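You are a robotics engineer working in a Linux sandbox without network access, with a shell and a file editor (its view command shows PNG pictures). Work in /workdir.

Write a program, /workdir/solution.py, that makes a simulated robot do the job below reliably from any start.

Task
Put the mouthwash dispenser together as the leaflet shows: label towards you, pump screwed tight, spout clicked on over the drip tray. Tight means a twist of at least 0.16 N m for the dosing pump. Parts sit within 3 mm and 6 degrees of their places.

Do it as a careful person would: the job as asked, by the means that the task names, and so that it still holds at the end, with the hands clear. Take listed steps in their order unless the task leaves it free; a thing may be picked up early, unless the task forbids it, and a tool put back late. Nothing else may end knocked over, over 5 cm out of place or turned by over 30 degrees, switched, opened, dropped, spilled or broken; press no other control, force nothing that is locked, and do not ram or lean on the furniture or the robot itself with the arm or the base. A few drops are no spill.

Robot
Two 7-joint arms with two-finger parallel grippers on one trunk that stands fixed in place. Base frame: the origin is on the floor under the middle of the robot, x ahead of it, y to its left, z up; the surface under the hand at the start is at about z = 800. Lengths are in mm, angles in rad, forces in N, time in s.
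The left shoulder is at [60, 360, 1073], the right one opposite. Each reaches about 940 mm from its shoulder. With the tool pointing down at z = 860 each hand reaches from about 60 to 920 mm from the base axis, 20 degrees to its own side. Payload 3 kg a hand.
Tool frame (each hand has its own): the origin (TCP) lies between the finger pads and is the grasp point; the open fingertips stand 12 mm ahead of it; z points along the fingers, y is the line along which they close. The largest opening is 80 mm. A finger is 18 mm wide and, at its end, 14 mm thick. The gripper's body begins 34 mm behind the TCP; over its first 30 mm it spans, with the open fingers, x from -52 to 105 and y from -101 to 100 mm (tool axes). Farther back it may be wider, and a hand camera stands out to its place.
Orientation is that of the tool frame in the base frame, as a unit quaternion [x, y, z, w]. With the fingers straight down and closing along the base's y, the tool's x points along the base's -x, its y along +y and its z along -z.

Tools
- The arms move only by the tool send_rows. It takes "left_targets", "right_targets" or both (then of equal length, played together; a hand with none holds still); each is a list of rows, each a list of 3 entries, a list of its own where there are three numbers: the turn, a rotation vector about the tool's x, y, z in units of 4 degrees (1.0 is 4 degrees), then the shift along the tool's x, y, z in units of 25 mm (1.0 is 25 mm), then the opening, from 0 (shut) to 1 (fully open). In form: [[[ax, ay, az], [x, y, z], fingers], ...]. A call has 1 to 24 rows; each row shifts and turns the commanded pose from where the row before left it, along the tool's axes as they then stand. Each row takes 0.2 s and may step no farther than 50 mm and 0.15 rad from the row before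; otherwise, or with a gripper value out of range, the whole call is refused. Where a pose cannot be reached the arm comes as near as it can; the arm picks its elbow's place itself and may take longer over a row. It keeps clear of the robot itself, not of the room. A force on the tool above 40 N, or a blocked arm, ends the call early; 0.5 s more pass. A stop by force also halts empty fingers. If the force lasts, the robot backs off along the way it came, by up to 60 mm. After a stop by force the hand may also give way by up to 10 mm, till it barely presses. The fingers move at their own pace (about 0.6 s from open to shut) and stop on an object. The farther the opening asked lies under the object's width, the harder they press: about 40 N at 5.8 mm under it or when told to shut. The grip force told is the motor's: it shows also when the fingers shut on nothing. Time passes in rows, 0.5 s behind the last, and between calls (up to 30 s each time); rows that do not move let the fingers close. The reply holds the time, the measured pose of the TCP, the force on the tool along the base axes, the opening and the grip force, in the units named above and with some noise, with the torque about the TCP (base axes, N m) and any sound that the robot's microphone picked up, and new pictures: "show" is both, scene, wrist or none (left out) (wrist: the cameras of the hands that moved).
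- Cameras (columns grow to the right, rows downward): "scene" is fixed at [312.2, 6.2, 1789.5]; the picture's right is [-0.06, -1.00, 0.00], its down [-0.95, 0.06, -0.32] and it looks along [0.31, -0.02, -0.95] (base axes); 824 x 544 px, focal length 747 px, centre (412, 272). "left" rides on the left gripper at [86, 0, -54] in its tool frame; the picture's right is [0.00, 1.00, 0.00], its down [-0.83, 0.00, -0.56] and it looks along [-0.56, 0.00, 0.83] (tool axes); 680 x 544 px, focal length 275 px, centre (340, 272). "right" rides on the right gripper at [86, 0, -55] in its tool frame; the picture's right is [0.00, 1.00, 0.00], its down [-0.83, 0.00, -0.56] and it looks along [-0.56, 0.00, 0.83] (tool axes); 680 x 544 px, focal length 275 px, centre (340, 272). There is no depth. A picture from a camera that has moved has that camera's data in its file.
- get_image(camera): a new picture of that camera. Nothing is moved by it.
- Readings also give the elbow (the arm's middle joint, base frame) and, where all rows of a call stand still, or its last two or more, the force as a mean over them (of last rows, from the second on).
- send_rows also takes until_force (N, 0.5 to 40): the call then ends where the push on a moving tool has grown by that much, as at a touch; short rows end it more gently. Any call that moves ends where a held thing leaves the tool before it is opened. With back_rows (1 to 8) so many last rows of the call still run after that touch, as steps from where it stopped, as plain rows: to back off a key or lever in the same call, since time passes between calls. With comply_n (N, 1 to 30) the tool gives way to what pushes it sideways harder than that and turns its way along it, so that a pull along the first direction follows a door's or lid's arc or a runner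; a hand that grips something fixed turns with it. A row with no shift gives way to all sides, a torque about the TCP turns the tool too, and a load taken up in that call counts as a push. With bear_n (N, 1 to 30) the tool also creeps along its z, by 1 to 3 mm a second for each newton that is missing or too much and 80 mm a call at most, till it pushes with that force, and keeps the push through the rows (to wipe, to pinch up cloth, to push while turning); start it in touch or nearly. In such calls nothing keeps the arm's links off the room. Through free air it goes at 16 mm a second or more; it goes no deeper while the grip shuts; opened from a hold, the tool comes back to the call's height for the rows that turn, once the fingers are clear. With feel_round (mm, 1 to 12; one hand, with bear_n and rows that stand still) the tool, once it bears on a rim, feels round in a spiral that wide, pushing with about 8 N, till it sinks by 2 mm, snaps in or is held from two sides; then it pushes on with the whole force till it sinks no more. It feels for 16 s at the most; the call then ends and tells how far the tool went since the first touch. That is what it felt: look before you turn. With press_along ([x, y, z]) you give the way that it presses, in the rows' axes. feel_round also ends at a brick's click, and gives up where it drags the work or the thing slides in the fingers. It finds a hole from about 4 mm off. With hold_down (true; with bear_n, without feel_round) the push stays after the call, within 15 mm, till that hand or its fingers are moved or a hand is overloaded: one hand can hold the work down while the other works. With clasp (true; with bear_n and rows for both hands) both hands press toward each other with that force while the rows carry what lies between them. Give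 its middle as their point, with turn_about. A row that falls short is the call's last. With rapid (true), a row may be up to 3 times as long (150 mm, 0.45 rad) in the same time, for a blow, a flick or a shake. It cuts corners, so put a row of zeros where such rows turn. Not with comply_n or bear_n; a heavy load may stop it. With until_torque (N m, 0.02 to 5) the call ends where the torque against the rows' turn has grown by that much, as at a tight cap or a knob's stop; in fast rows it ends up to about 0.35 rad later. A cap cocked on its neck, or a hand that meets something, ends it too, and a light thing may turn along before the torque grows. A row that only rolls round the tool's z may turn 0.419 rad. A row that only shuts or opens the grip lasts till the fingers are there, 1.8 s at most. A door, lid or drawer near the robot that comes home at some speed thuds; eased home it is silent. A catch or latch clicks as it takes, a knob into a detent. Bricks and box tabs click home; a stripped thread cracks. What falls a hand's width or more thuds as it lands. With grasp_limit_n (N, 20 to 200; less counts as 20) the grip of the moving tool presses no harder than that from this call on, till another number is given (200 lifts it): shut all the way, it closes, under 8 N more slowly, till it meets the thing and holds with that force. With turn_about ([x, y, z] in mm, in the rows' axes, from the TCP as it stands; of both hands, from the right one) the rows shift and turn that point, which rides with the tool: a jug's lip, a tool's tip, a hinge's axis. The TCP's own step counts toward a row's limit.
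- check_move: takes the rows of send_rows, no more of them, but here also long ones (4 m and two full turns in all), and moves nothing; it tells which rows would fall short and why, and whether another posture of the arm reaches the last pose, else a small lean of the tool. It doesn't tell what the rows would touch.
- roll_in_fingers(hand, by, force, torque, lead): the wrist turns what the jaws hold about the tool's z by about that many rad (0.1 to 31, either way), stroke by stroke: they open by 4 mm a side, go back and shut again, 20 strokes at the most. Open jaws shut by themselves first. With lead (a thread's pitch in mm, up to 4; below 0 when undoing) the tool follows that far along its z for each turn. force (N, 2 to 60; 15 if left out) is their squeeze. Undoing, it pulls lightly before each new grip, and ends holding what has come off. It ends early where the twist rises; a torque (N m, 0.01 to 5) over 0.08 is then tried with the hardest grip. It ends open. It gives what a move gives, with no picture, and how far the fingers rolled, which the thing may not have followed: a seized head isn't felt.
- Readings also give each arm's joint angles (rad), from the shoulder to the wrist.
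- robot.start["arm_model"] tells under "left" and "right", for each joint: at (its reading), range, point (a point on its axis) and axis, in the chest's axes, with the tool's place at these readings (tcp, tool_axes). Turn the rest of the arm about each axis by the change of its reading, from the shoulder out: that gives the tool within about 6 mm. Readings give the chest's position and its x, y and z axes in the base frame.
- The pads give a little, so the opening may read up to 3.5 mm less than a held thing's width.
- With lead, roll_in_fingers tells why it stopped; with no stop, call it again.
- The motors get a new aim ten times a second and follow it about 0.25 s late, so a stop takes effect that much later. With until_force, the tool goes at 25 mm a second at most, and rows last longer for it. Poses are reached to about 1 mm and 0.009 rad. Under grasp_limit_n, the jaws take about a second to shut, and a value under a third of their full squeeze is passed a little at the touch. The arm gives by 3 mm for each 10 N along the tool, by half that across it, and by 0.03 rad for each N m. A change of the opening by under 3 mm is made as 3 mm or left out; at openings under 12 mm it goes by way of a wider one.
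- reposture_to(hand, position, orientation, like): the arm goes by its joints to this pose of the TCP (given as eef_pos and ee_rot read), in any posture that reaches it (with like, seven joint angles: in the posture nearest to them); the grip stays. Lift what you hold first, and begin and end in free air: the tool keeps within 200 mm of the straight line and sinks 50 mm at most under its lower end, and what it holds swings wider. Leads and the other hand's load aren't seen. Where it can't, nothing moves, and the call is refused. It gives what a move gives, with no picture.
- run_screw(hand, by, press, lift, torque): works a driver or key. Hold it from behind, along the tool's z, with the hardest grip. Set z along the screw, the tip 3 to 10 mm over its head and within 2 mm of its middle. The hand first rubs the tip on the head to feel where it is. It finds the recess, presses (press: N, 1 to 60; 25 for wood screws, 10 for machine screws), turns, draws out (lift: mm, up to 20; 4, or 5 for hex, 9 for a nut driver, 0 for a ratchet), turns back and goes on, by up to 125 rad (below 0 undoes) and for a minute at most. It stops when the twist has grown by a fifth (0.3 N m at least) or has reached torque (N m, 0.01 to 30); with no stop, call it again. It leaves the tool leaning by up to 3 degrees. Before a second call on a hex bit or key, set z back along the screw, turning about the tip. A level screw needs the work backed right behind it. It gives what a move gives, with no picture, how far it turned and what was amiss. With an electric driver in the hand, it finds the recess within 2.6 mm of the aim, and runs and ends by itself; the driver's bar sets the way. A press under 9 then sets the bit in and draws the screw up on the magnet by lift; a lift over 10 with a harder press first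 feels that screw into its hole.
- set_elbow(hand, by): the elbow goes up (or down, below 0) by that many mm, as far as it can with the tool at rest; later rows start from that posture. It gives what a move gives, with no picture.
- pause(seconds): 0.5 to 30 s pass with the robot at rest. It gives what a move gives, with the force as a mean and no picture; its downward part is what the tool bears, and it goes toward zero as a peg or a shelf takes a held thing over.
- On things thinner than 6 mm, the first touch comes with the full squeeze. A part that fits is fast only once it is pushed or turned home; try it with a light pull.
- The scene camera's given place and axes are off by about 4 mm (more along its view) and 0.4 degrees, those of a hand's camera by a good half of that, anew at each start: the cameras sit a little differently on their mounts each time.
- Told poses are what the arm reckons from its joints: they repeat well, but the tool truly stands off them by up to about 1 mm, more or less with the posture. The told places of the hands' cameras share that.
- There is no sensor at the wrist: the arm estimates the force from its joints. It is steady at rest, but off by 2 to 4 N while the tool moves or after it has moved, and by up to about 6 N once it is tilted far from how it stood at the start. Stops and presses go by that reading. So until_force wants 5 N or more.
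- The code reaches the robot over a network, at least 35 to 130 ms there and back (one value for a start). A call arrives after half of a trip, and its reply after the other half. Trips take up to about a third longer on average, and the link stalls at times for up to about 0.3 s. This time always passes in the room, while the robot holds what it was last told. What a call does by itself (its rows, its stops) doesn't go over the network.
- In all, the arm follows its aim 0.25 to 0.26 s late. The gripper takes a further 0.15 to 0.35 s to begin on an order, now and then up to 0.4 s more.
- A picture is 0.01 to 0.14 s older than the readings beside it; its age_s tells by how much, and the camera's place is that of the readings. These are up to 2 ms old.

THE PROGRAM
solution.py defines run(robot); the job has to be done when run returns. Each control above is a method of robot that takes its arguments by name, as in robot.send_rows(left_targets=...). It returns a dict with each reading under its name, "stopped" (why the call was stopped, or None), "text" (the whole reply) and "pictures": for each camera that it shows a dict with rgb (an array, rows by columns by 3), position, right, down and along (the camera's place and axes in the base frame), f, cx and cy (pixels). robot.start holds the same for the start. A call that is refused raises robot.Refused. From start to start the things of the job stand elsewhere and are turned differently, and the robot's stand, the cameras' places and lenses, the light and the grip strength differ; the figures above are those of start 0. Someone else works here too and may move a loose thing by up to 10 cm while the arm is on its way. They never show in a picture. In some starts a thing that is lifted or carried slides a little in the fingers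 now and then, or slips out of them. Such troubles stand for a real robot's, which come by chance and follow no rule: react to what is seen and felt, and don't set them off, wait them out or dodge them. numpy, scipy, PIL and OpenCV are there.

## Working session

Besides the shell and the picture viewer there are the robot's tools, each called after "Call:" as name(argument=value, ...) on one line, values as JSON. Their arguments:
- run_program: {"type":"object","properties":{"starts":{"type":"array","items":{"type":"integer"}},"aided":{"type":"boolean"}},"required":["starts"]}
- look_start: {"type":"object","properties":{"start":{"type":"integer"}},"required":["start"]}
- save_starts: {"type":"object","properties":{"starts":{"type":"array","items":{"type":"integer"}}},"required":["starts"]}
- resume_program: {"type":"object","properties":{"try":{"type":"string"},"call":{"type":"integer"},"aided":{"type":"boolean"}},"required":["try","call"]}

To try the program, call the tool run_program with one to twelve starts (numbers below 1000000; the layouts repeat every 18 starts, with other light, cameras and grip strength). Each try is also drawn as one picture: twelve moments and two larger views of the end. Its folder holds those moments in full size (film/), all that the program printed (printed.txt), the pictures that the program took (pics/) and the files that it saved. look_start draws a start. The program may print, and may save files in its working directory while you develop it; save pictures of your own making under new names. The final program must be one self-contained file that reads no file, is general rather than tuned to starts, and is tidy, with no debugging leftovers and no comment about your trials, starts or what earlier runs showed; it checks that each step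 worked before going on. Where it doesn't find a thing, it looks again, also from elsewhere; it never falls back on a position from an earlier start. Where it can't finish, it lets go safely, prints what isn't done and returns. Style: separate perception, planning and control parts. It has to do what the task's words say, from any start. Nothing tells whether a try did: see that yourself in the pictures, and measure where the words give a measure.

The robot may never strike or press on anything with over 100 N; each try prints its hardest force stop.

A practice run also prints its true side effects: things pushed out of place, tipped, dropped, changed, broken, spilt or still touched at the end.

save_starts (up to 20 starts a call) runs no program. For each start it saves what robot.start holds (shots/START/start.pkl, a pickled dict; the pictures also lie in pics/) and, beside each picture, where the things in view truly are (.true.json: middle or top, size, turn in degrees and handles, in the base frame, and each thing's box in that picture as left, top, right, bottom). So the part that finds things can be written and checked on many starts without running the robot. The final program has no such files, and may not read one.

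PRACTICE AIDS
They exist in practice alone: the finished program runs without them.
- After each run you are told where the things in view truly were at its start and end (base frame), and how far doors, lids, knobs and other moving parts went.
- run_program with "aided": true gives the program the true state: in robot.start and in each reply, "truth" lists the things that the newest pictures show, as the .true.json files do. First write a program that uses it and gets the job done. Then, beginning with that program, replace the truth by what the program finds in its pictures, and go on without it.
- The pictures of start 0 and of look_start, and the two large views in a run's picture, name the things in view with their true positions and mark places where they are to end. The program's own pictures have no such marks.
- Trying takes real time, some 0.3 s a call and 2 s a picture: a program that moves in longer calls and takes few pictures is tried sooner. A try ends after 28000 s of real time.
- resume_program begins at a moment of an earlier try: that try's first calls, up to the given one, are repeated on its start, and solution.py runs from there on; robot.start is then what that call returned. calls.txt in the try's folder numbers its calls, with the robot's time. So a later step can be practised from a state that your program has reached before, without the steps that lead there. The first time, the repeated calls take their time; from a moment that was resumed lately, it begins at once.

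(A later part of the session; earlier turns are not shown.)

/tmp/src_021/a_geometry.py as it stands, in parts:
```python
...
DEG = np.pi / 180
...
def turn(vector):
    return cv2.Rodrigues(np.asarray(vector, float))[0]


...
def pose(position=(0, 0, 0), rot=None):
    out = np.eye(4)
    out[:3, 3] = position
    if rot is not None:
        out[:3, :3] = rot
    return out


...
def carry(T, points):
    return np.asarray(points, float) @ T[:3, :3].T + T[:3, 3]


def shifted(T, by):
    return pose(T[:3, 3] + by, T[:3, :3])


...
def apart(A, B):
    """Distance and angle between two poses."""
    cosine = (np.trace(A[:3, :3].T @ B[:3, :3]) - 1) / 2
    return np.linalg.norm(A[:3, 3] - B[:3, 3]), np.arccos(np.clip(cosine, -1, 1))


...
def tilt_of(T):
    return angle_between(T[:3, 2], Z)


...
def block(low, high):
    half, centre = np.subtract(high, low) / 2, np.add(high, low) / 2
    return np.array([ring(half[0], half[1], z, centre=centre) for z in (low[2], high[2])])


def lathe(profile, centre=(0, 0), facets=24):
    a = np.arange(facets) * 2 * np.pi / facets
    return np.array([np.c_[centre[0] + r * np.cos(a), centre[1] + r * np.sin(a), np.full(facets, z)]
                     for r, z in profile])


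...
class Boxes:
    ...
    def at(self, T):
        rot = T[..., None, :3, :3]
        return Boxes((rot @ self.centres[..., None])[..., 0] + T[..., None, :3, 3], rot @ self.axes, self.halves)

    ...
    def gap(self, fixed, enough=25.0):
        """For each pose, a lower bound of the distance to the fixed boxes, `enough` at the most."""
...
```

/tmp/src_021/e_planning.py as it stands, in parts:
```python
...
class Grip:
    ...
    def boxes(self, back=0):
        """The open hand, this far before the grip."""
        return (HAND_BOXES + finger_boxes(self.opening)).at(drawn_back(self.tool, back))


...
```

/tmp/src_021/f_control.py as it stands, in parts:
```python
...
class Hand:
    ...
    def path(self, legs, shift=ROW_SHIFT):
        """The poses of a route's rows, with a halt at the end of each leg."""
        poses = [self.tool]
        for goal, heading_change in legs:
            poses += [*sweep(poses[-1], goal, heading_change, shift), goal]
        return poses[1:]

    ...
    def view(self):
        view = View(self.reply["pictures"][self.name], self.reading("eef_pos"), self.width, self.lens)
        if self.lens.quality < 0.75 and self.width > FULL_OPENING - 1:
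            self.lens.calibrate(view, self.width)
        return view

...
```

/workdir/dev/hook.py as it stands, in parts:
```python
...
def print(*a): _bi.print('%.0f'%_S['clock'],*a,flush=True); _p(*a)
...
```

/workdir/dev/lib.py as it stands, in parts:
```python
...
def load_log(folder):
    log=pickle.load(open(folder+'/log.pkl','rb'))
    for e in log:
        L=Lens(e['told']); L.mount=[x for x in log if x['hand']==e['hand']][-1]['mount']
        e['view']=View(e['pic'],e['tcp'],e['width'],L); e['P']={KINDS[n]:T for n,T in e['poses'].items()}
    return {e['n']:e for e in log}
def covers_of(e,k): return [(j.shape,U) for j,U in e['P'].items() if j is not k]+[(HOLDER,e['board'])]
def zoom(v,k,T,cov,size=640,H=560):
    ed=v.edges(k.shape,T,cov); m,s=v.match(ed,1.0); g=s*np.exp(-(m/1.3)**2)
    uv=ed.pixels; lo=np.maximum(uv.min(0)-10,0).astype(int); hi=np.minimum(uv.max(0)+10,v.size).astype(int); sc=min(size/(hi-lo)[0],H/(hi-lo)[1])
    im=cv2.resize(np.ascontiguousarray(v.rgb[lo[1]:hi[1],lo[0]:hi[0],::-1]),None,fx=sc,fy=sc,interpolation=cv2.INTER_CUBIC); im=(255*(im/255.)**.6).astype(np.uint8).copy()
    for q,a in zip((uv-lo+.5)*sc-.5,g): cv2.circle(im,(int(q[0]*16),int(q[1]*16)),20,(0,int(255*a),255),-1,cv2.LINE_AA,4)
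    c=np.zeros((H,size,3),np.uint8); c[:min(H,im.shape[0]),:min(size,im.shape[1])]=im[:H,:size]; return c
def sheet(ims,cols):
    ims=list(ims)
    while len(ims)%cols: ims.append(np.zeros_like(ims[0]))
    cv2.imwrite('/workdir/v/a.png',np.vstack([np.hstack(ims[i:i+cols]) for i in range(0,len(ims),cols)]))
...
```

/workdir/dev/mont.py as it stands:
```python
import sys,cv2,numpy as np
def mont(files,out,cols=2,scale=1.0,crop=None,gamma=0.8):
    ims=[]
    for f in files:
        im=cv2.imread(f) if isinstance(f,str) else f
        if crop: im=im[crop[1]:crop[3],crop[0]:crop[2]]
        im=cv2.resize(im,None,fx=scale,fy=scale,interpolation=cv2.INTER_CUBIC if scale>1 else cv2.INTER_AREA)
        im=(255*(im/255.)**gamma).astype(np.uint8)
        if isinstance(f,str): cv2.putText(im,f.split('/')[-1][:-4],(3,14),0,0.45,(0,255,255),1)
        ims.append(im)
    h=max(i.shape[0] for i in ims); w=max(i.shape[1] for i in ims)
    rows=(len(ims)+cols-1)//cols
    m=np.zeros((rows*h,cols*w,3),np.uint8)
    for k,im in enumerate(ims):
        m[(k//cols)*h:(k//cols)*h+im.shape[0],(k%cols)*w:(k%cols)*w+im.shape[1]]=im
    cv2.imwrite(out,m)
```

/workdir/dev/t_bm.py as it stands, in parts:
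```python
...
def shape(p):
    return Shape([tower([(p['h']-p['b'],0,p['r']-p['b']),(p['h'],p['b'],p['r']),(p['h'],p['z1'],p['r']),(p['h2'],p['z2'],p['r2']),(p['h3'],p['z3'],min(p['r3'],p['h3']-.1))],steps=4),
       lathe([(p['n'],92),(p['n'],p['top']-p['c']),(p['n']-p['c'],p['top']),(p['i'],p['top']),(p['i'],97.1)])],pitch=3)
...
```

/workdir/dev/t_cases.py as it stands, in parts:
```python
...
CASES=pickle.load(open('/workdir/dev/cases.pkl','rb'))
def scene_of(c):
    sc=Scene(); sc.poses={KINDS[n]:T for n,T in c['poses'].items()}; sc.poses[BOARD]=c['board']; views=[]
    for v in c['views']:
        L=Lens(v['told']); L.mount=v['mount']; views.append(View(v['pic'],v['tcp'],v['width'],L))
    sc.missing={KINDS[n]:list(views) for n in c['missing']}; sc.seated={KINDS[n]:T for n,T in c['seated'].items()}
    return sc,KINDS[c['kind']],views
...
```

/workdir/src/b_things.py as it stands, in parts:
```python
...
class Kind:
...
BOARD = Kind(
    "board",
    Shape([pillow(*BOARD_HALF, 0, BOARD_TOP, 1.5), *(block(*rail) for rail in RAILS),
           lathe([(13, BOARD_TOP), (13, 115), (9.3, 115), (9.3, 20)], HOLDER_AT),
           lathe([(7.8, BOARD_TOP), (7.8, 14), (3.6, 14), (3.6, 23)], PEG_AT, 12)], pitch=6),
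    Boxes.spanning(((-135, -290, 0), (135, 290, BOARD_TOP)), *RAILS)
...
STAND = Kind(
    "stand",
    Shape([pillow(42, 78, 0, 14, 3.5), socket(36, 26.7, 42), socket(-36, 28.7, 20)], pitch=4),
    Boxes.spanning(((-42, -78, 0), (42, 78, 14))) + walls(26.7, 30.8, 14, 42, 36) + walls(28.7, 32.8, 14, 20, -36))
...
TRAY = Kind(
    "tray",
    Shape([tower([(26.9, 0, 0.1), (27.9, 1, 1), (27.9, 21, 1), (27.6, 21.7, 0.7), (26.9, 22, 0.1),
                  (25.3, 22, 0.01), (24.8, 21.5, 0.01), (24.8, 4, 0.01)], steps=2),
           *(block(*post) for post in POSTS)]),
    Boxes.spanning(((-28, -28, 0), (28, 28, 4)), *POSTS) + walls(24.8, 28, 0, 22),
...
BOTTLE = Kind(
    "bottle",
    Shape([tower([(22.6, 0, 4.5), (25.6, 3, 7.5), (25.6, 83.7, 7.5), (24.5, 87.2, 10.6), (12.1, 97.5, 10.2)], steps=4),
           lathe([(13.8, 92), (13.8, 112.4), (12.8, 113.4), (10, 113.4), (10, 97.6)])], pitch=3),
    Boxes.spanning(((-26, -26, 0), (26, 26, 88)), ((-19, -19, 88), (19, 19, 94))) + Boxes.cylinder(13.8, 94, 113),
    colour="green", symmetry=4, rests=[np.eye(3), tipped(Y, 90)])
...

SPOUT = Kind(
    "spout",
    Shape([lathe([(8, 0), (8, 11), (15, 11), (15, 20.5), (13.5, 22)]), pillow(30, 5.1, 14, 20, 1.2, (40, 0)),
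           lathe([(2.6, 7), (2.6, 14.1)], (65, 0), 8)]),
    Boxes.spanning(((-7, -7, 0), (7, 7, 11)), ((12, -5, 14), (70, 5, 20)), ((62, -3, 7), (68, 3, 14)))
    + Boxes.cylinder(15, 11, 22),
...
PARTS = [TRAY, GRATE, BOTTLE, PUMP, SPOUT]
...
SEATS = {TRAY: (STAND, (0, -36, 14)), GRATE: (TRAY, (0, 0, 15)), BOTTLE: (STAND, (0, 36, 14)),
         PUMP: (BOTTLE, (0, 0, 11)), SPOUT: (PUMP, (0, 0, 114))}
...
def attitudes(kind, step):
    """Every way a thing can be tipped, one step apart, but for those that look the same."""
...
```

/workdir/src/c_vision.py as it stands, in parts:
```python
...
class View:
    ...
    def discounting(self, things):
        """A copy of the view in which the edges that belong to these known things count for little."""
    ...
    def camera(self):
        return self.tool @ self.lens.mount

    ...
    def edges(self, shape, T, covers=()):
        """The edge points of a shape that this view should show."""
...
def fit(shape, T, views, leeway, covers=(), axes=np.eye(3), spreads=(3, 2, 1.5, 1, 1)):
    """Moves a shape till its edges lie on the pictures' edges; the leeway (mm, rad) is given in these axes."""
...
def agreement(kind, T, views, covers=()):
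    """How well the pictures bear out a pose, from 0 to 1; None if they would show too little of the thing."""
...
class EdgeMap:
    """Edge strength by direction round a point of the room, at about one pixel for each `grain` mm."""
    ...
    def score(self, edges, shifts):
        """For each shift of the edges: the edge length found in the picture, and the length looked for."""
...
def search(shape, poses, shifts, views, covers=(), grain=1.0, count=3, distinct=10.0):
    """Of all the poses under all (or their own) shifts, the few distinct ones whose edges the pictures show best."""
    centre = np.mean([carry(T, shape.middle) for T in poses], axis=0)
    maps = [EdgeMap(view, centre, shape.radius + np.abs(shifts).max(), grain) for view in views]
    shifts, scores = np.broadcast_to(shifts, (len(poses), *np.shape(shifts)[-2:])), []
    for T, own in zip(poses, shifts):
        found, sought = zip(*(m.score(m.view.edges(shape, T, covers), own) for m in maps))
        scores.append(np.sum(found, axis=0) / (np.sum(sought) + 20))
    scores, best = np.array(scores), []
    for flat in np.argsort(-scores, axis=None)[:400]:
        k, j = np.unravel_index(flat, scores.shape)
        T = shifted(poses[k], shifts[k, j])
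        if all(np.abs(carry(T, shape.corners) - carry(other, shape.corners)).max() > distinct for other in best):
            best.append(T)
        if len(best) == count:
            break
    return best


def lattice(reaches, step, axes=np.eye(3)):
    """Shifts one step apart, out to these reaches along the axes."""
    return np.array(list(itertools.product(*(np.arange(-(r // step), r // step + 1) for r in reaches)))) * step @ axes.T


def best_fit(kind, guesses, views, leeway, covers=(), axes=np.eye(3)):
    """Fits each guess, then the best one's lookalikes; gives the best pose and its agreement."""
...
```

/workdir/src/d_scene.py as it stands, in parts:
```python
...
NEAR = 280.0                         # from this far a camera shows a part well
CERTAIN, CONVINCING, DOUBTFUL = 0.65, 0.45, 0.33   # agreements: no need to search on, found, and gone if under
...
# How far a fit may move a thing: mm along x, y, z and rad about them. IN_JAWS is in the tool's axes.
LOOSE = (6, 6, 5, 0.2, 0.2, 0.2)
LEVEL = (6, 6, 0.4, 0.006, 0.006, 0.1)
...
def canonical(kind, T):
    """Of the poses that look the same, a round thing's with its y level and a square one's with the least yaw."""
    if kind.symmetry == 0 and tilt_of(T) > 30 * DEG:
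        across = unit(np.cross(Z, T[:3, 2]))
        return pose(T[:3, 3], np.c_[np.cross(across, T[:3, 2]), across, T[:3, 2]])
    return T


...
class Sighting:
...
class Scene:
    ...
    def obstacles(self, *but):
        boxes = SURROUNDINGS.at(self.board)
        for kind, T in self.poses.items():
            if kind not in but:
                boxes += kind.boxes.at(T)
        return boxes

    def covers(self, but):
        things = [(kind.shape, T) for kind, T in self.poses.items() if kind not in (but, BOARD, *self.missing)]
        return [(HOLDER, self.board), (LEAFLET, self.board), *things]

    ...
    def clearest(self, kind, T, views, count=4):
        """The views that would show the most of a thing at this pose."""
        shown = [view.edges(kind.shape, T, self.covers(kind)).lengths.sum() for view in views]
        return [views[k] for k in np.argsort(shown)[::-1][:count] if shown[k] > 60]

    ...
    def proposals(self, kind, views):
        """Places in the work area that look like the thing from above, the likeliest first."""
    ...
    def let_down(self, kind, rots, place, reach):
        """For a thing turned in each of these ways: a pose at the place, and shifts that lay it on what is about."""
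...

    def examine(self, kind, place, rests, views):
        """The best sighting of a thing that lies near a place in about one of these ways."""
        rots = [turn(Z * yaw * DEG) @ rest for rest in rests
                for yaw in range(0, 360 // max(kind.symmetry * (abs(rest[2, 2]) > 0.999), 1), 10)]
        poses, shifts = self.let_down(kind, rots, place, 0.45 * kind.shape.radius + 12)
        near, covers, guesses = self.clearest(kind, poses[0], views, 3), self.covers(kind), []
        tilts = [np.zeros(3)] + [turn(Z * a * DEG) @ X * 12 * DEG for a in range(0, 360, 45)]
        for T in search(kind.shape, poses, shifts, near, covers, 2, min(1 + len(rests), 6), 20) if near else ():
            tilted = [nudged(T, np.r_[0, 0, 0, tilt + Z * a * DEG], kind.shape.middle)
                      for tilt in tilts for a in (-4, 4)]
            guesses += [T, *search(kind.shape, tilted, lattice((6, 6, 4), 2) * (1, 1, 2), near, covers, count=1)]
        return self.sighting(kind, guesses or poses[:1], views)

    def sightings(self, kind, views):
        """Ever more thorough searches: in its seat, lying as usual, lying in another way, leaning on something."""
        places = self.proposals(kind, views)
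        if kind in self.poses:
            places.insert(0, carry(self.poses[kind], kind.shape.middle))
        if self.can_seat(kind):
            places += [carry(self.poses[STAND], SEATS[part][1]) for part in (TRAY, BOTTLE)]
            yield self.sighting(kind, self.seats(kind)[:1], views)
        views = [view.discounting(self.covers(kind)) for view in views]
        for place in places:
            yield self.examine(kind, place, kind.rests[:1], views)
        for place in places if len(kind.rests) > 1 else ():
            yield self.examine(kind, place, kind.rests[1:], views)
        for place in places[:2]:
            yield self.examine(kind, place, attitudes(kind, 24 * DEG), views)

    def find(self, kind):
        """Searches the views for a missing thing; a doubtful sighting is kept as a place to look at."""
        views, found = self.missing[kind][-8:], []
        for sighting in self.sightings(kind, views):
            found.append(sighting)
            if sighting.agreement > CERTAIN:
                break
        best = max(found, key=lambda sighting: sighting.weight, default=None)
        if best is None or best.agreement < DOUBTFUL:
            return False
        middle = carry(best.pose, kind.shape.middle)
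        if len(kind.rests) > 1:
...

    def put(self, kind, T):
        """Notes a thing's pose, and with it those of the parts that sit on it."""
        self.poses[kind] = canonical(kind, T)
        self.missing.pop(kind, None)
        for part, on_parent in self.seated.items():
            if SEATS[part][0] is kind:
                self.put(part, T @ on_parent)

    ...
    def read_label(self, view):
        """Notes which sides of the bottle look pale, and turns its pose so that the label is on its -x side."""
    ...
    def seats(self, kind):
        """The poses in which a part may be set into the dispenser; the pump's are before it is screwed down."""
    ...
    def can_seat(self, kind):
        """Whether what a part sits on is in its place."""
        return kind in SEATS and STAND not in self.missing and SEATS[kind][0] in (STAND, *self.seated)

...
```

View /workdir/v/a.png

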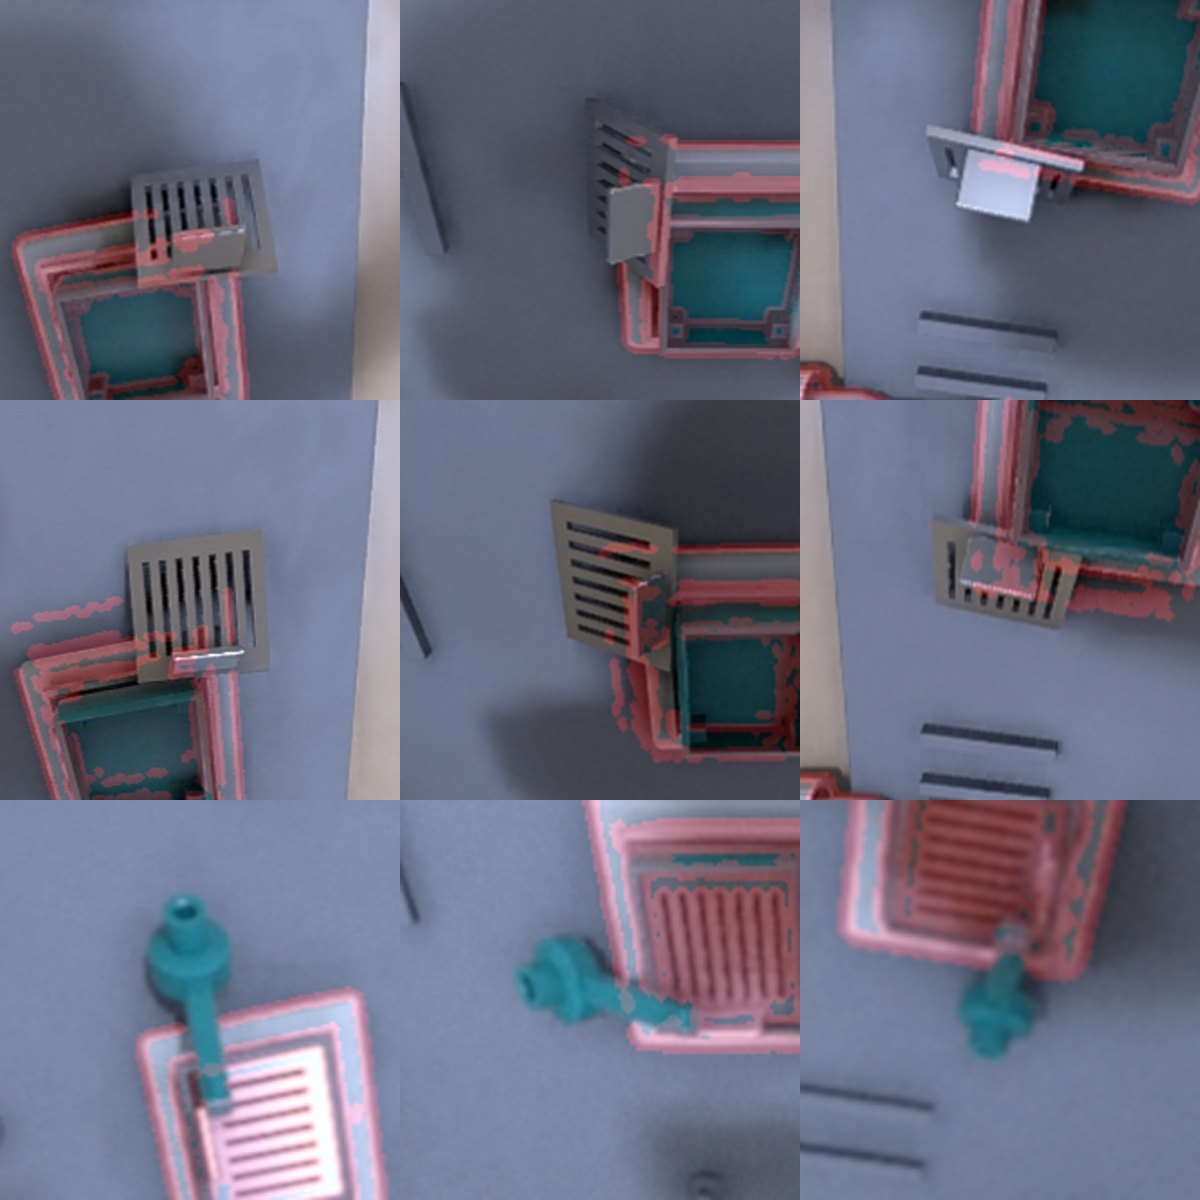

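```bash
cd /workdir/dev && export OMP_NUM_THREADS=1; cat > /tmp/t1.py <<'EOF'
import re,glob,numpy as np,collections
d=collections.defaultdict(list)
for f in glob.glob('/workdir/runs/021*/trace.txt'):
    for l in open(f):
        if ' look ' in l:
            for k,s,e in re.findall(r'(\w+) (\d\.\d\d) \[([^\]]*)\]',l.split('|')[1]):
                e=np.linalg.norm([float(x) for x in e.split()]); d[k,e<4].append((float(s),round(e)))
for k in sorted(d): print(k,len(d[k]),np.percentile([s for s,e in d[k]],[0,1,5,25,50,100]).round(2), '' if k[1] else sorted(d[k])[::-1][:25])
EOF
python /tmp/t1.py; cat > /tmp/t2.py <<'EOF'
import sys; sys.path.insert(0,'/workdir/dev')
from t_cases import *
def f(i):
    c=CASES[i]; sc,k,views=scene_of(c); tr=np.array(c['truth']['centre']); out=[str(i)+' proposals %s'%[(p-tr).round() for p in sc.proposals(k,views)]]
    vs=[v.discounting(sc.covers(k)) for v in views]
    for off in ((0,0,0),(12,-15,0)):
        t0=time.time(); s=sc.examine(k,tr+off,attitudes(k,24*DEG),vs); out.append('%s %.2f tilt %.0f %.0fs'%(carry(s.pose,k.shape.middle)-tr,s.agreement,tilt_of(s.pose)/DEG,time.time()-t0))
    return '\n'.join(out)
with Pool(2) as p:
    for r in p.imap(f,[47,54]): print(r)
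EOF
python /tmp/t2.py
```

```text
('bottle', np.False_) 5 [0.46 0.46 0.46 0.48 0.49 0.52] [(0.52, 33), (0.49, 25), (0.49, 25), (0.48, 32), (0.46, 24)]
('bottle', np.True_) 146 [0.28 0.31 0.44 0.72 0.78 0.88] 
('grate', np.False_) 8 [0.58 0.6  0.67 0.83 0.87 0.91] [(0.91, 60), (0.9, 58), (0.88, 58), (0.87, 58), (0.87, 58), (0.83, 57), (0.83, 56), (0.58, 58)]
('grate', np.True_) 112 [0.25 0.37 0.66 0.78 0.82 0.95] 
('pump', np.False_) 3 [0.5  0.5  0.52 0.62 0.74 0.74] [(0.74, 5), (0.74, 5), (0.5, 6)]
('pump', np.True_) 152 [0.23 0.33 0.46 0.61 0.67 0.88] 
('spout', np.False_) 7 [0.39 0.39 0.4  0.42 0.73 0.82] [(0.82, 4), (0.75, 5), (0.75, 4), (0.73, 5), (0.44, 5), (0.41, 5), (0.39, 5)]
('spout', np.True_) 121 [0.34 0.37 0.52 0.73 0.77 0.88] 
('stand', np.False_) 4 [0.39 0.39 0.39 0.4  0.41 0.61] [(0.61, 13), (0.42, 18), (0.4, 18), (0.39, 6)]
('stand', np.True_) 311 [0.16 0.36 0.45 0.62 0.69 0.89] 
('tray', np.True_) 89 [0.6  0.62 0.66 0.71 0.75 0.87] 
47 proposals [array([ -8., -90., -24.]), array([ 25., -78., -24.]), array([  82., -328.,  -24.]), array([ 201., -335.,  -24.])]
[ -1.9   2.6 -15.3] -0.02 tilt 95 41s
[ 33.1  10.6 -12.1] -0.18 tilt 106 39s
54 proposals [array([  3., -43., -27.]), array([ 23.,  -3., -27.]), array([-15.,  -3., -27.]), array([-33., -35., -27.])]
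[ 21.2  -3.5 -33.3] 0.11 tilt 37 42s
[ -2.    8.3 -23.4] 0.35 tilt 32 39s
```

```bash
cd /workdir/dev && export OMP_NUM_THREADS=1; cat > /tmp/t2.py <<'EOF'
import sys; sys.path.insert(0,'/workdir/dev')
from t_cases import *
def f(i):
    c=CASES[i]; sc,k,views=scene_of(c); tr=np.array(c['truth']['centre']); out=[str(i)]
    vs=[v.discounting(sc.covers(k)) for v in views]; cov=sc.covers(k)
    rots=[turn(Z*y*DEG)@turn(Y*c['truth']['tilt']*DEG)@turn(Z*r*DEG) for y in range(0,360,10) for r in range(0,360,10)]
    poses=[pose(tr-R@k.shape.middle,R) for R in rots]
    g=search(k.shape,poses,lattice((2,2,2),2),views,cov,1,4)
    T,s=best_fit(k,g,views,LOOSE,cov); out.append('true %s %.2f disc %.2f tilt %.0f gap %.1f'%(carry(T,k.shape.middle)-tr,s,agreement(k,T,vs,cov),tilt_of(T)/DEG,k.boxes.at(T).gap(sc.obstacles(k))[0]))
    pickle.dump(T,open(f'/tmp/true{i}.pkl','wb'))
    P,S=sc.let_down(k,[T[:3,:3]],carry(T,k.shape.middle),3); out.append('let down dz %s'%(P[0][2,3]+S[0][:,2]-T[2,3]))
    rots=[turn(Z*yaw*DEG)@r for r in attitudes(k,24*DEG) for yaw in range(0,360,10)]
    ang=np.array([apart(pose(rot=R),T)[1] for R in rots]); P,S=sc.let_down(k,rots,tr,28)
    for grain in (2,3,4):
      for name,V in (('plain',views),('disc',vs)):
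        maps=[EdgeMap(v,tr,k.shape.radius+70,grain) for v in V]
        def sco(U,own):
            a,b=zip(*(m.score(m.view.edges(k.shape,U,cov),own) for m in maps)); return (np.sum(a,0)/(np.sum(b)+20)).max()
        near=[sco(P[j],S[j]) for j in np.argsort(ang)[:4]]; rnd=[sco(P[j],S[j]) for j in range(0,len(rots),9)]
        out.append('grain %d %s true %.2f near %s (%s) others %s'%(grain,name,sco(T,np.zeros((1,3))),np.round(near,2).tolist(),np.sort(ang)[:4]/DEG,np.percentile(rnd,[50,90,99,100]).round(2).tolist()))
    return '\n'.join(out)
with Pool(2) as p:
    for r in p.imap(f,[47,54]): print(r)
EOF
python /tmp/t2.py
```

```text
47
true [-0.2  1.  -0.3] 0.73 disc 0.61 tilt 55 gap -0.5
let down dz [-0.4 -0.3 -0.3 -0.4 -0.3 -0.3 -0.4 -0.3 -0.3]
grain 2 plain true 0.69 near [0.58, 0.57, 0.58, 0.53] ([14.6 14.7 15.7 16. ]) others [0.4, 0.51, 0.58, 0.59]
grain 2 disc true 0.50 near [0.44, 0.39, 0.42, 0.41] ([14.6 14.7 15.7 16. ]) others [0.28, 0.38, 0.45, 0.47]
grain 3 plain true 0.62 near [0.54, 0.52, 0.55, 0.5] ([14.6 14.7 15.7 16. ]) others [0.45, 0.55, 0.61, 0.63]
grain 3 disc true 0.42 near [0.38, 0.33, 0.36, 0.35] ([14.6 14.7 15.7 16. ]) others [0.31, 0.45, 0.53, 0.56]
grain 4 plain true 0.62 near [0.56, 0.54, 0.55, 0.53] ([14.6 14.7 15.7 16. ]) others [0.49, 0.57, 0.62, 0.64]
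grain 4 disc true 0.41 near [0.41, 0.36, 0.38, 0.37] ([14.6 14.7 15.7 16. ]) others [0.34, 0.48, 0.55, 0.6]
54
true [ 1.1 -1.  -5. ] 0.60 disc 0.56 tilt 139 gap -6.1
let down dz [4.5 4.5 4.5 4.4 4.4 4.8 4.4 4.4 5.3]
grain 2 plain true 0.58 near [0.52, 0.45, 0.51, 0.49] ([ 9.8 11.8 15.9 18.5]) others [0.36, 0.43, 0.47, 0.52]
grain 2 disc true 0.46 near [0.4, 0.37, 0.38, 0.39] ([ 9.8 11.8 15.9 18.5]) others [0.26, 0.35, 0.44, 0.48]
grain 3 plain true 0.57 near [0.53, 0.45, 0.55, 0.53] ([ 9.8 11.8 15.9 18.5]) others [0.39, 0.46, 0.54, 0.57]
grain 3 disc true 0.44 near [0.4, 0.37, 0.4, 0.39] ([ 9.8 11.8 15.9 18.5]) others [0.29, 0.39, 0.47, 0.52]
grain 4 plain true 0.56 near [0.55, 0.49, 0.56, 0.54] ([ 9.8 11.8 15.9 18.5]) others [0.42, 0.49, 0.57, 0.59]
grain 4 disc true 0.41 near [0.39, 0.37, 0.4, 0.39] ([ 9.8 11.8 15.9 18.5]) others [0.31, 0.42, 0.5, 0.54]
```

```bash
cd /workdir/dev && export OMP_NUM_THREADS=1; cat > /tmp/t3.py <<'EOF'
import sys; sys.path.insert(0,'/workdir/dev')
from t_cases import *
def f(i):
    c=CASES[i]; sc,k,views=scene_of(c); tr=np.array(c['truth']['centre']); out=[str(i)]
    cov=sc.covers(k); vs=[v.discounting([(BOARD.shape,sc.board),*cov]) for v in views]
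    t0=time.time()
    rots=[turn(Z*yaw*DEG)@r for r in attitudes(k,22*DEG) for yaw in range(0,360,15)]
    P,S=sc.let_down(k,rots,tr+(12,-15,0),28)
    for grain in (1.5,2.5):
        maps=[EdgeMap(v,tr,k.shape.radius+70,grain) for v in vs]; G=[]
        for U,own in zip(P,S):
            a,b=zip(*(m.score(m.view.edges(k.shape,U,cov),own) for m in maps)); s=np.sum(a,0)/(np.sum(b)+100); G.append((s.max(),shifted(U,own[s.argmax()])))
        G.sort(key=lambda g:-g[0]); out.append('grain %.1f coarse %d %.0fs'%(grain,len(rots),time.time()-t0)); t0=time.time()
        for spreads,lee in (((6,5,4,3,2,1.5,1),(8,8,8,.3,.3,.3)),):
            R=[]
            for s,U in G[:120]:
                T=fit(k.shape,U,vs,lee,cov,spreads=spreads); R.append((agreement(k,T,vs,cov) or 0,np.linalg.norm(carry(T,k.shape.middle)-tr),tilt_of(T)/DEG,np.linalg.norm(carry(U,k.shape.middle)-tr)))
            R=np.array(R); out.append('  %.0fs near ranks %s'%(time.time()-t0,np.flatnonzero(R[:,3]<8)[:20])); t0=time.time()
            out.append('  '+' '.join('#%d %.2f/%.0f/%.0f'%(j,*R[j,:3]) for j in np.argsort(-R[:,0])[:10]))
    return '\n'.join(out)
with Pool(2) as p:
    for r in p.imap(f,[47,54,48,13]): print(r)
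EOF
python /tmp/t3.py
```

```text
47
grain 1.5 coarse 2016 29s
  12s near ranks [ 11  17  28  31  32  33  38  49  57  59  60  61  62  73  76  85  92 106 114]
  #38 0.61/1/55 #17 0.61/1/55 #62 0.61/1/55 #11 0.61/1/55 #87 0.47/20/125 #114 0.41/1/55 #28 0.40/4/55 #59 0.39/3/55 #60 0.38/5/63 #115 0.34/15/126
grain 2.5 coarse 2016 26s
  11s near ranks [  1   6  11  13  19  20  22  24  26  39  42  56  67  75  84  88  91  96 105 106]
  #1 0.36/9/95 #75 0.34/10/102 #6 0.33/6/114 #79 0.32/15/85 #113 0.32/16/114 #24 0.31/7/114 #28 0.31/20/66 #26 0.31/14/114 #16 0.31/33/109 #2 0.30/26/109
54
grain 1.5 coarse 2016 27s
  10s near ranks [17 60 95]
  #60 0.55/4/137 #17 0.55/4/136 #54 0.52/13/42 #43 0.52/13/43 #27 0.49/21/27 #33 0.49/14/36 #72 0.48/11/56 #34 0.48/16/51 #44 0.47/23/19 #89 0.44/14/25
grain 2.5 coarse 2016 24s
  10s near ranks [77]
  #77 0.55/4/136 #112 0.53/14/41 #33 0.49/21/27 #16 0.49/14/36 #87 0.48/12/55 #48 0.47/23/19 #109 0.44/15/41 #114 0.44/14/25 #14 0.41/35/6 #3 0.41/35/26
48
grain 1.5 coarse 2016 28s
  12s near ranks [ 7  8 11 12 16 20 29 32 45 46 49 51 54 57 77 82 87 91 94 99]
  #15 0.73/0/28 #0 0.42/8/101 #2 0.42/8/101 #64 0.41/38/106 #43 0.41/11/22 #11 0.41/11/151 #32 0.39/9/104 #1 0.38/10/97 #39 0.38/10/15 #4 0.38/10/133
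grain 2.5 coarse 2016 26s
  11s near ranks [ 2  7 12 13 21 22 24 31 46 52 54 56 62 66 69 72 73 84 86 87]
  #64 0.73/0/28 #19 0.41/11/100 #49 0.41/10/104 #107 0.41/38/106 #12 0.39/9/104 #46 0.39/6/104 #2 0.39/9/104 #82 0.38/7/104 #75 0.38/10/131 #98 0.38/11/87
13
grain 1.5 coarse 576 7s
  12s near ranks [  0   1   2   4   5  12  15  18  19  20  22  24  28  29  31  42  50 107 116]
  #12 0.72/0/135 #2 0.72/0/135 #1 0.72/0/135 #0 0.70/1/133 #14 0.58/26/47 #16 0.58/26/45 #8 0.58/26/45 #7 0.57/25/49 #13 0.57/26/44 #6 0.56/13/113
grain 2.5 coarse 576 7s
  12s near ranks [ 0  1  2  4  5 10 11 12 16 19 21 23 25 26 28 29 30 33 37 41]
  #10 0.73/0/135 #1 0.72/0/135 #2 0.72/0/135 #0 0.70/1/133 #8 0.59/26/45 #22 0.58/26/47 #15 0.58/26/45 #7 0.57/25/49 #13 0.57/26/44 #6 0.56/13/113
```

```bash
cd /workdir/dev && export OMP_NUM_THREADS=1; grep -h -A4 "TAKE spout" ../runs/021_start6[245]/trace.txt | cut -c1-200; cat > /tmp/t4.py <<'EOF'
import sys; sys.path.insert(0,'/workdir/dev')
from lib import *
ims=[]
for s in (62,64,65):
    L=load_log(f'/workdir/runs/021_start{s}')
    ns=[n for n,e in L.items() if SPOUT in e['P'] and 'spout' not in e['missing'] and tilt_of(e['P'][SPOUT])>2]
    print(ns)
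    for n in ns[:3]:
        e=L[n]; ims.append(zoom(e['view'],SPOUT,e['P'][SPOUT],covers_of(e,SPOUT),450,400))
sheet(ims,3)
EOF
python /tmp/t4.py
```

```text
  598 TAKE spout
  598    plan spout 33 holds; lS 4.8(4.7 w30), lS 8.5(8.3 w30), lS 8.7(8.7 w30), lS 8.8(8.7 w30)
  610   look 67 l [816.6  67.3 901.7] head -136 lean 8 | spout 0.78 [ 1.2  0.4 -0.1]
  613   look 68 l [822.6  69.5 862.7] head -136 lean 8 | spout 0.82 [1.  0.4 0. ]
  619    jaws 0 -> 28.6
--
  650 TAKE spout
  650    plan spout 8 holds; lH 27.0(4.0 w16), lH 27.0(4.0 w16), lH 27.0(4.0 w16), lH 27.1(4.2 w16)
  683   look 73 l [707.1 142.7 903.2] head -57 lean 1 | bottle 0.59, spout 0.73 [ 1.2  0.8 -0.6]
  685   look 74 l [706.3 142.8 863.4] head -57 lean 1 | spout 0.73 [ 1.1  0.8 -0.6]
  692    jaws 0 -> 14.8
--
  626 TAKE spout
  626    plan spout 15 holds; rS 3.4(1.8 w30), rS 4.3(2.8 w30), rS 6.4(2.5 w30), rS 7.3(3.5 w30)
  636   look 58 r [779.1 -31.3 893.7] head 140 lean 18 | spout 0.80 [-0.3 -0.1 -0.6], grate 0.72
  639   look 59 r [789.8 -35.  857.2] head 140 lean 18 | spout 0.84 [-0.2 -0.1 -0.6]
  646    jaws 0 -> 28.5
--
  675 TAKE spout
  675    plan spout 11 holds; rH 26.5(7.4 w16), lH 26.7(6.9 w16), rH 26.8(7.4 w16), rH 26.8(7.4 w16)
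  700   look 64 r [760.4 -22.6 903.8] head -88 lean 1 | stand 0.71 [-0.5  0.4  0.1], tray 0.62, grate 0.81, spout 0.78 [-0.3  0.4  0. ]
  703   look 65 r [761.2 -22.5 864.5] head -88 lean 1 | stand 0.67 [-0.5  0.4  0.1], tray 0.60, grate 0.82, spout 0.78 [-0.4  0.5 -0. ]
  710    jaws 0 -> 14.0
--
  557 TAKE spout
  557    plan spout 23 holds; rS 2.1(1.9 w30), rS 2.8(2.6 w30), rS 2.9(2.7 w30), rS 3.2(3.0 w30)
  564   look 59 r [ 672.  -290.2  890.2] head -37 lean 20 | stand 0.30 [-0.7  0.3 -0.6], spout 0.75 [ 2.3 -2.  -3.9]
  567   look 60 r [ 683.8 -297.9  853.7] head -37 lean 20 | spout 0.80 [ 0.2 -0.5 -1.8]
  573    jaws 0 -> 28.8
--
  600 TAKE spout
  600    plan spout 3 holds; rH 23.5(4.4 w16), rH 23.9(4.4 w16), rH 24.2(4.4 w16), rH 24.5(4.4 w16)
  638   look 65 r [ 653.5 -219.9  901.8] head 79 lean 20 | tray 0.77, grate 0.79, spout 0.76 [-0.3  0.1 -1.3]
  641   look 66 r [ 652.5 -233.5  864.2] head 79 lean 21 | stand 0.65 [-0.2 -0.1 -0.5], tray 0.77, grate 0.69, spout 0.75 [-0.1 -0.1 -1.3]
  645    jaws 0 -> 14.2
[73, 74, 75]
[64, 65, 66]
[65, 66, 67]
```

View /workdir/v/a.png

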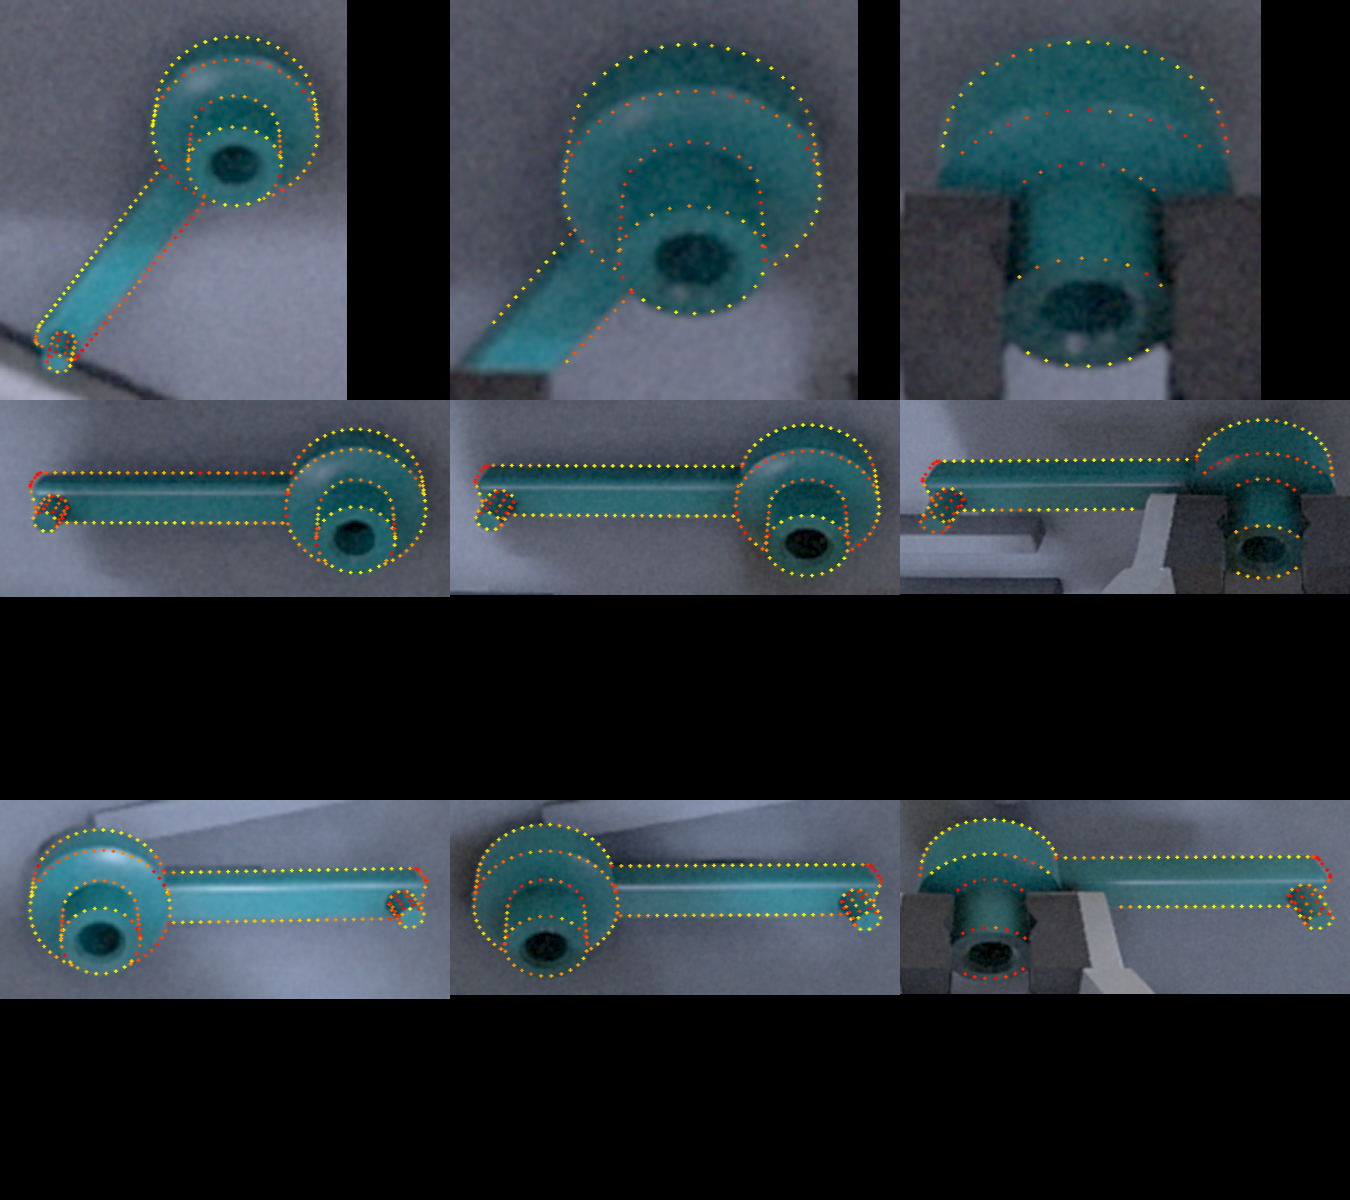

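```bash
cd /workdir && cat > dev/ed.py <<'EOF'
def sub(f,a,b,n=1):
    f='/workdir/src/'+f if not f.startswith('/') else f
    s=open(f).read(); assert s.count(a)>=1,(f,a); open(f,'w').write(s.replace(a,b,n))
def between(f,a,b,new):
    f='/workdir/src/'+f if not f.startswith('/') else f
    s=open(f).read(); i=s.index(a); j=s.index(b,i); open(f,'w').write(s[:i]+new+s[j:])
EOF
python - <<'EOF'
import sys; sys.path.insert(0,'dev')
from ed import *
sub('b_things.py','''SPOUT = Kind(''','''BORE = lathe([(4.3, 0)], facets=12)[0]
SPOUT = Kind(''')
sub('b_things.py','''           lathe([(2.6, 7), (2.6, 14.1)], (65, 0), 8)]),''','''           lathe([(2.6, 7), (2.6, 14.1)], (65, 0), 8)], [(BORE[k - 1], BORE[k], -Z) for k in range(len(BORE))]),''')
between('c_vision.py','    scores, best = np.array(scores), []','def lattice','''    scores, best, probes = np.array(scores), [], np.full((1, 8, 3), np.inf)
    box = block(shape.corners.min(0), shape.corners.max(0)).reshape(8, 3)
    for k, j in zip(*np.unravel_index(np.argsort(-scores, axis=None)[:150 * count], scores.shape)):
        T = shifted(poses[k], shifts[k, j])
        if len(best) < count and np.abs(carry(T, box) - probes).max(axis=(1, 2)).min() > distinct:
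            best, probes = [*best, T], np.r_[probes, [carry(T, box)]]
    return best


''')
sub('c_vision.py','(np.sum(sought) + 20))','(np.sum(sought) + 30 * len(maps)))')
between('d_scene.py','    def examine(','    def put(','''    def examine(self, kind, place, rests, views):
        """The best sighting of a thing that lies near a place in about one of these ways."""
        rots = [turn(Z * yaw * DEG) @ rest for rest in rests
                for yaw in range(0, 360 // max(kind.symmetry * (abs(rest[2, 2]) > 0.999), 1), 12)]
        poses, shifts = self.let_down(kind, rots, place, 0.45 * kind.shape.radius + 15)
        near, covers = self.clearest(kind, poses[0], views, 3), self.covers(kind)
        if not near:
            return Sighting(poses[0], 0.0, 0.0)
        guesses = [fit(kind.shape, T, near, WIDE, covers, spreads=(6, 5, 4, 3, 2, 1.5))
                   for T in search(kind.shape, poses, shifts, near, covers, 1.5, min(6 + 6 * len(rests), 120), 6)]
        guesses.sort(key=lambda T: -(agreement(kind, T, near, covers) or 0))
        return self.sighting(kind, guesses[:4], views)

    def sightings(self, kind, views):
        """Ever more thorough searches: in its seat, lying as usual, lying in another way, leaning on something."""
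        places, found = self.proposals(kind, views), []
        if kind in self.poses:
            places.insert(0, carry(self.poses[kind], kind.shape.middle))
        if self.can_seat(kind):
            places += [carry(self.poses[STAND], SEATS[part][1]) for part in (TRAY, BOTTLE)]
            yield self.sighting(kind, self.seats(kind)[:1], views)
        views = [view.discounting([(BOARD.shape, self.board), *self.covers(kind)]) for view in views]
        for rests in filter(None, (kind.rests[:1], kind.rests[1:])):
            for place in places:
                found.append(self.examine(kind, place, rests, views))
                yield found[-1]
        if kind in self.poses and kind in PARTS:
            middle = carry(max(found, key=lambda sighting: sighting.weight).pose, kind.shape.middle)
            for place in [middle, places[0]][:1 + (np.linalg.norm((middle - places[0])[:2]) > 15)]:
                yield self.examine(kind, place, attitudes(kind, 24 * DEG), views)

    def find(self, kind):
        """Searches the views for a missing thing; a doubtful sighting is kept as a place to look at."""
        views, found = self.missing[kind][-8:], []
        for sighting in self.sightings(kind, views):
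            found.append(sighting)
            if sighting.agreement > CERTAIN:
                break
        best = max(found, key=lambda sighting: sighting.weight, default=None)
        if best is None or best.agreement < DOUBTFUL:
            return False
        middle = carry(best.pose, kind.shape.middle)
        if len(kind.rests) > 1:
            best = max(best, self.examine(kind, middle, kind.rests[1:], views), key=lambda sighting: sighting.weight)
        close = sum(np.linalg.norm(view.camera[:3, 3] - middle) < NEAR for view in views)
        if best.agreement < (CONVINCING if close > 2 else CERTAIN):
            self.poses[kind] = canonical(kind, best.pose)
            return False
        self.put(kind, best.pose)
        if kind is BOTTLE:
            self.faces[:] = 0
            for view in views:
                self.read_label(view)
        return True

''')
sub('d_scene.py','LOOSE = (6, 6, 5, 0.2, 0.2, 0.2)','WIDE = (8, 8, 8, 0.3, 0.3, 0.3)\nLOOSE = (6, 6, 5, 0.2, 0.2, 0.2)')
EOF
cd dev; export OMP_NUM_THREADS=1; time python t_cases.py > /tmp/cases1.txt; cat /tmp/cases1.txt
```

```text
Still running in the background as job /tmp/bash_jobs.1000/071641949b44 (pid 5396).
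```

```bash
cd /workdir; grep -h "not where it was" runs/0*/printed.txt | sed 's/^[0-9 ]*//' | sort | uniq -c; cat /tmp/cases1.txt
```

```text
      2 Setback: the bottle is not where it was.
      3 Setback: the grate is not where it was.
      1 Setback: the spout is not where it was.
      5 Setback: the tray is not where it was.
 0 start60 tray   15 z818 tilt  12/ 10 off   8 | found OK err 0.9 good 0.79 bad -0.09 n3 5s
 1 start60 grate  27 z823 tilt   8/  7 off  16 | found OK err 1.3 good 0.85 bad 0.44 n3 7s
 2 start61 tray   12 z820 tilt   0/  0 off  24 | found OK err 0.8 good 0.83 bad 0.00 n3 5s
 3 start61 grate  24 z822 tilt  13/ 13 off  30 | found OK err 0.5 good 0.81 bad 0.37 n3 7s
 4 start61 bottle 36 z835 tilt  90/ 91 off  99 | found OK err 0.5 good 0.70 bad 0.37 n17 51s
 5 start61 bottle 42 z835 tilt  90/ 91 off 106 | found OK err 0.5 good 0.82 bad 0.43 n11 18s
 6 start62 tray   15 z820 tilt   0/  0 off  45 | found OK err 1.1 good 0.77 bad 0.59 n4 8s
 7 start62 grate  27 z824 tilt   8/  8 off  21 | found OK err 1.5 good 0.70 bad 0.36 n3 7s
 8 start62 bottle 44 z865 tilt   0/  0 off  27 | found OK err 0.9 good 0.72 bad 0.42 n3 4s
 9 start62 pump   55 z816 tilt  86/ 86 off 104 | found OK err 0.8 good 0.82 bad 0.15 n4 8s
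10 start62 spout  70 z820 tilt 179/178 off  67 | found OK err 3.5 good 0.78 bad 0.54 n11 36s
11 start63 tray   12 z834 tilt   0/  2 off   2 | found OK err 1.2 good 0.77 bad 0.00 n2 3s
12 start63 grate  18 z824 tilt  10/ 10 off   1 | found OK err 0.8 good 0.74 bad 0.46 n3 7s
13 start63 bottle 30 z857 tilt 134/135 off  70 | found OK err 0.3 good 0.73 bad 0.44 n17 55s
14 start64 tray   12 z834 tilt   0/  1 off   1 | found OK err 1.5 good 0.83 bad 0.00 n2 3s
15 start64 grate  18 z849 tilt   0/  0 off   1 | found OK err 0.7 good 0.86 bad 0.58 n2 5s
16 start64 bottle 24 z842 tilt  90/ 90 off  89 | found OK err 1.8 good 0.72 bad 0.40 n11 19s
17 start64 bottle 29 z841 tilt  90/ 90 off   7 | found OK err 1.1 good 0.75 bad 0.35 n10 18s
18 start64 pump   40 z822 tilt  80/ 80 off  62 | found OK err 0.7 good 0.76 bad -0.79 n4 8s
19 start64 spout  61 z820 tilt 179/179 off  52 | found OK err 0.7 good 0.81 bad 0.56 n11 32s
20 start65 tray   15 z820 tilt   0/  1 off  24 | found OK err 1.0 good 0.84 bad 0.00 n3 5s
21 start65 grate  26 z820 tilt   0/  0 off  14 | found OK err 2.3 good 0.81 bad 0.25 n3 7s
22 start65 pump   42 z822 tilt  80/ 80 off  30 | found OK err 2.0 good 0.68 bad 0.14 n3 6s
23 start65 spout  62 z823 tilt 159/159 off  48 | found OK err 1.4 good 0.79 bad 0.65 n11 32s
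24 start66 tray   15 z862 tilt   0/  1 off  47 | found OK err 1.2 good 0.76 bad 0.51 n9 18s
25 start66 grate  26 z820 tilt   0/  1 off  56 | found WRONG err 7.1 good 0.00 bad 0.66 n3 7s
26 start66 grate  33 z811 tilt   0/  1 off  28 | found OK err 1.2 good 0.82 bad 0.52 n3 7s
27 start66 bottle 45 z877 tilt  63/ 65 off  22 | found OK err 1.5 good 0.79 bad 0.37 n14 25s
28 start66 pump   59 z822 tilt  80/ 80 off  16 | found OK err 1.4 good 0.75 bad 0.15 n3 6s
29 start67 tray   12 z862 tilt   0/  1 off  61 | found OK err 0.7 good 0.79 bad 0.35 n18 84s
30 start67 grate  24 z849 tilt   0/  1 off   1 | found OK err 0.5 good 0.81 bad 0.55 n2 5s
31 start67 bottle 32 z865 tilt   0/  0 off   1 | found OK err 0.6 good 0.76 bad 0.35 n3 4s
32 start67 pump   43 z819 tilt  74/ 74 off  26 | found OK err 0.7 good 0.72 bad 0.14 n3 6s
33 start67 spout  64 z961 tilt   0/  1 off   2 | found OK err 0.8 good 0.75 bad 0.00 n2 7s
34 start68 tray   26 z862 tilt   0/  3 off  30 | found OK err 1.0 good 0.74 bad 0.02 n3 6s
35 start68 grate  35 z820 tilt   0/  1 off  56 | found OK err 1.0 good 0.86 bad 0.36 n4 10s
36 start68 grate  42 z820 tilt   0/  1 off  14 | found OK err 0.9 good 0.84 bad 0.38 n3 7s
37 start68 grate  48 z811 tilt   0/  1 off   8 | found OK err 0.6 good 0.75 bad 0.38 n3 7s
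38 start68 bottle 60 z865 tilt   0/  0 off 214 | found OK err 2.0 good 0.79 bad 0.53 n4 5s
39 start68 pump   72 z813 tilt  80/ 80 off  11 | found OK err 1.0 good 0.72 bad 0.00 n3 6s
40 start69 tray   18 z837 tilt  90/ 90 off  41 | found OK err 1.3 good 0.81 bad 0.40 n10 22s
41 start69 grate  30 z820 tilt   0/  1 off  42 | found OK err 2.5 good 0.65 bad 0.37 n3 8s
42 start69 grate  38 z849 tilt   0/  0 off   1 | found OK err 0.3 good 0.81 bad 0.57 n2 5s
43 start69 bottle 44 z843 tilt  90/ 90 off 101 | found OK err 1.5 good 0.75 bad 0.39 n11 18s
44 start69 pump   60 z813 tilt  80/ 80 off 153 | NONE  OK err 1.0 good 0.56 bad 0.27 n18 47s
45 start69 spout  78 z826 tilt 171/170 off 154 | found OK err 0.3 good 0.77 bad 0.55 n11 28s
46 start70 tray   15 z838 tilt   7/  7 off  11 | found OK err 1.3 good 0.80 bad 0.60 n3 5s
47 start70 grate  26 z835 tilt  55/109 off  31 | found WRONG err 350.1 good 0.00 bad 0.70 n13 24s
48 start70 grate  55 z830 tilt  28/128 off  48 | found WRONG err 151.7 good 0.00 bad 0.72 n13 27s
49 start71 tray   16 z834 tilt   0/  2 off   1 | found OK err 0.7 good 0.76 bad 0.00 n2 3s
50 start71 bottle 27 z835 tilt  90/ 90 off  77 | found OK err 1.2 good 0.79 bad 0.58 n11 17s
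51 start71 bottle 32 z835 tilt  90/ 90 off  72 | found OK err 0.9 good 0.78 bad 0.43 n11 19s
52 start71 pump   45 z829 tilt  94/ 96 off 159 | NONE  OK err 1.2 good 0.63 bad 0.32 n18 58s
53 start71 pump   55 z813 tilt  80/ 80 off  19 | found OK err 0.7 good 0.64 bad 0.40 n18 53s
54 start71 spout  72 z844 tilt 138/138 off  91 | NONE  OK err 3.8 good 0.51 bad 0.37 n18 169s
```

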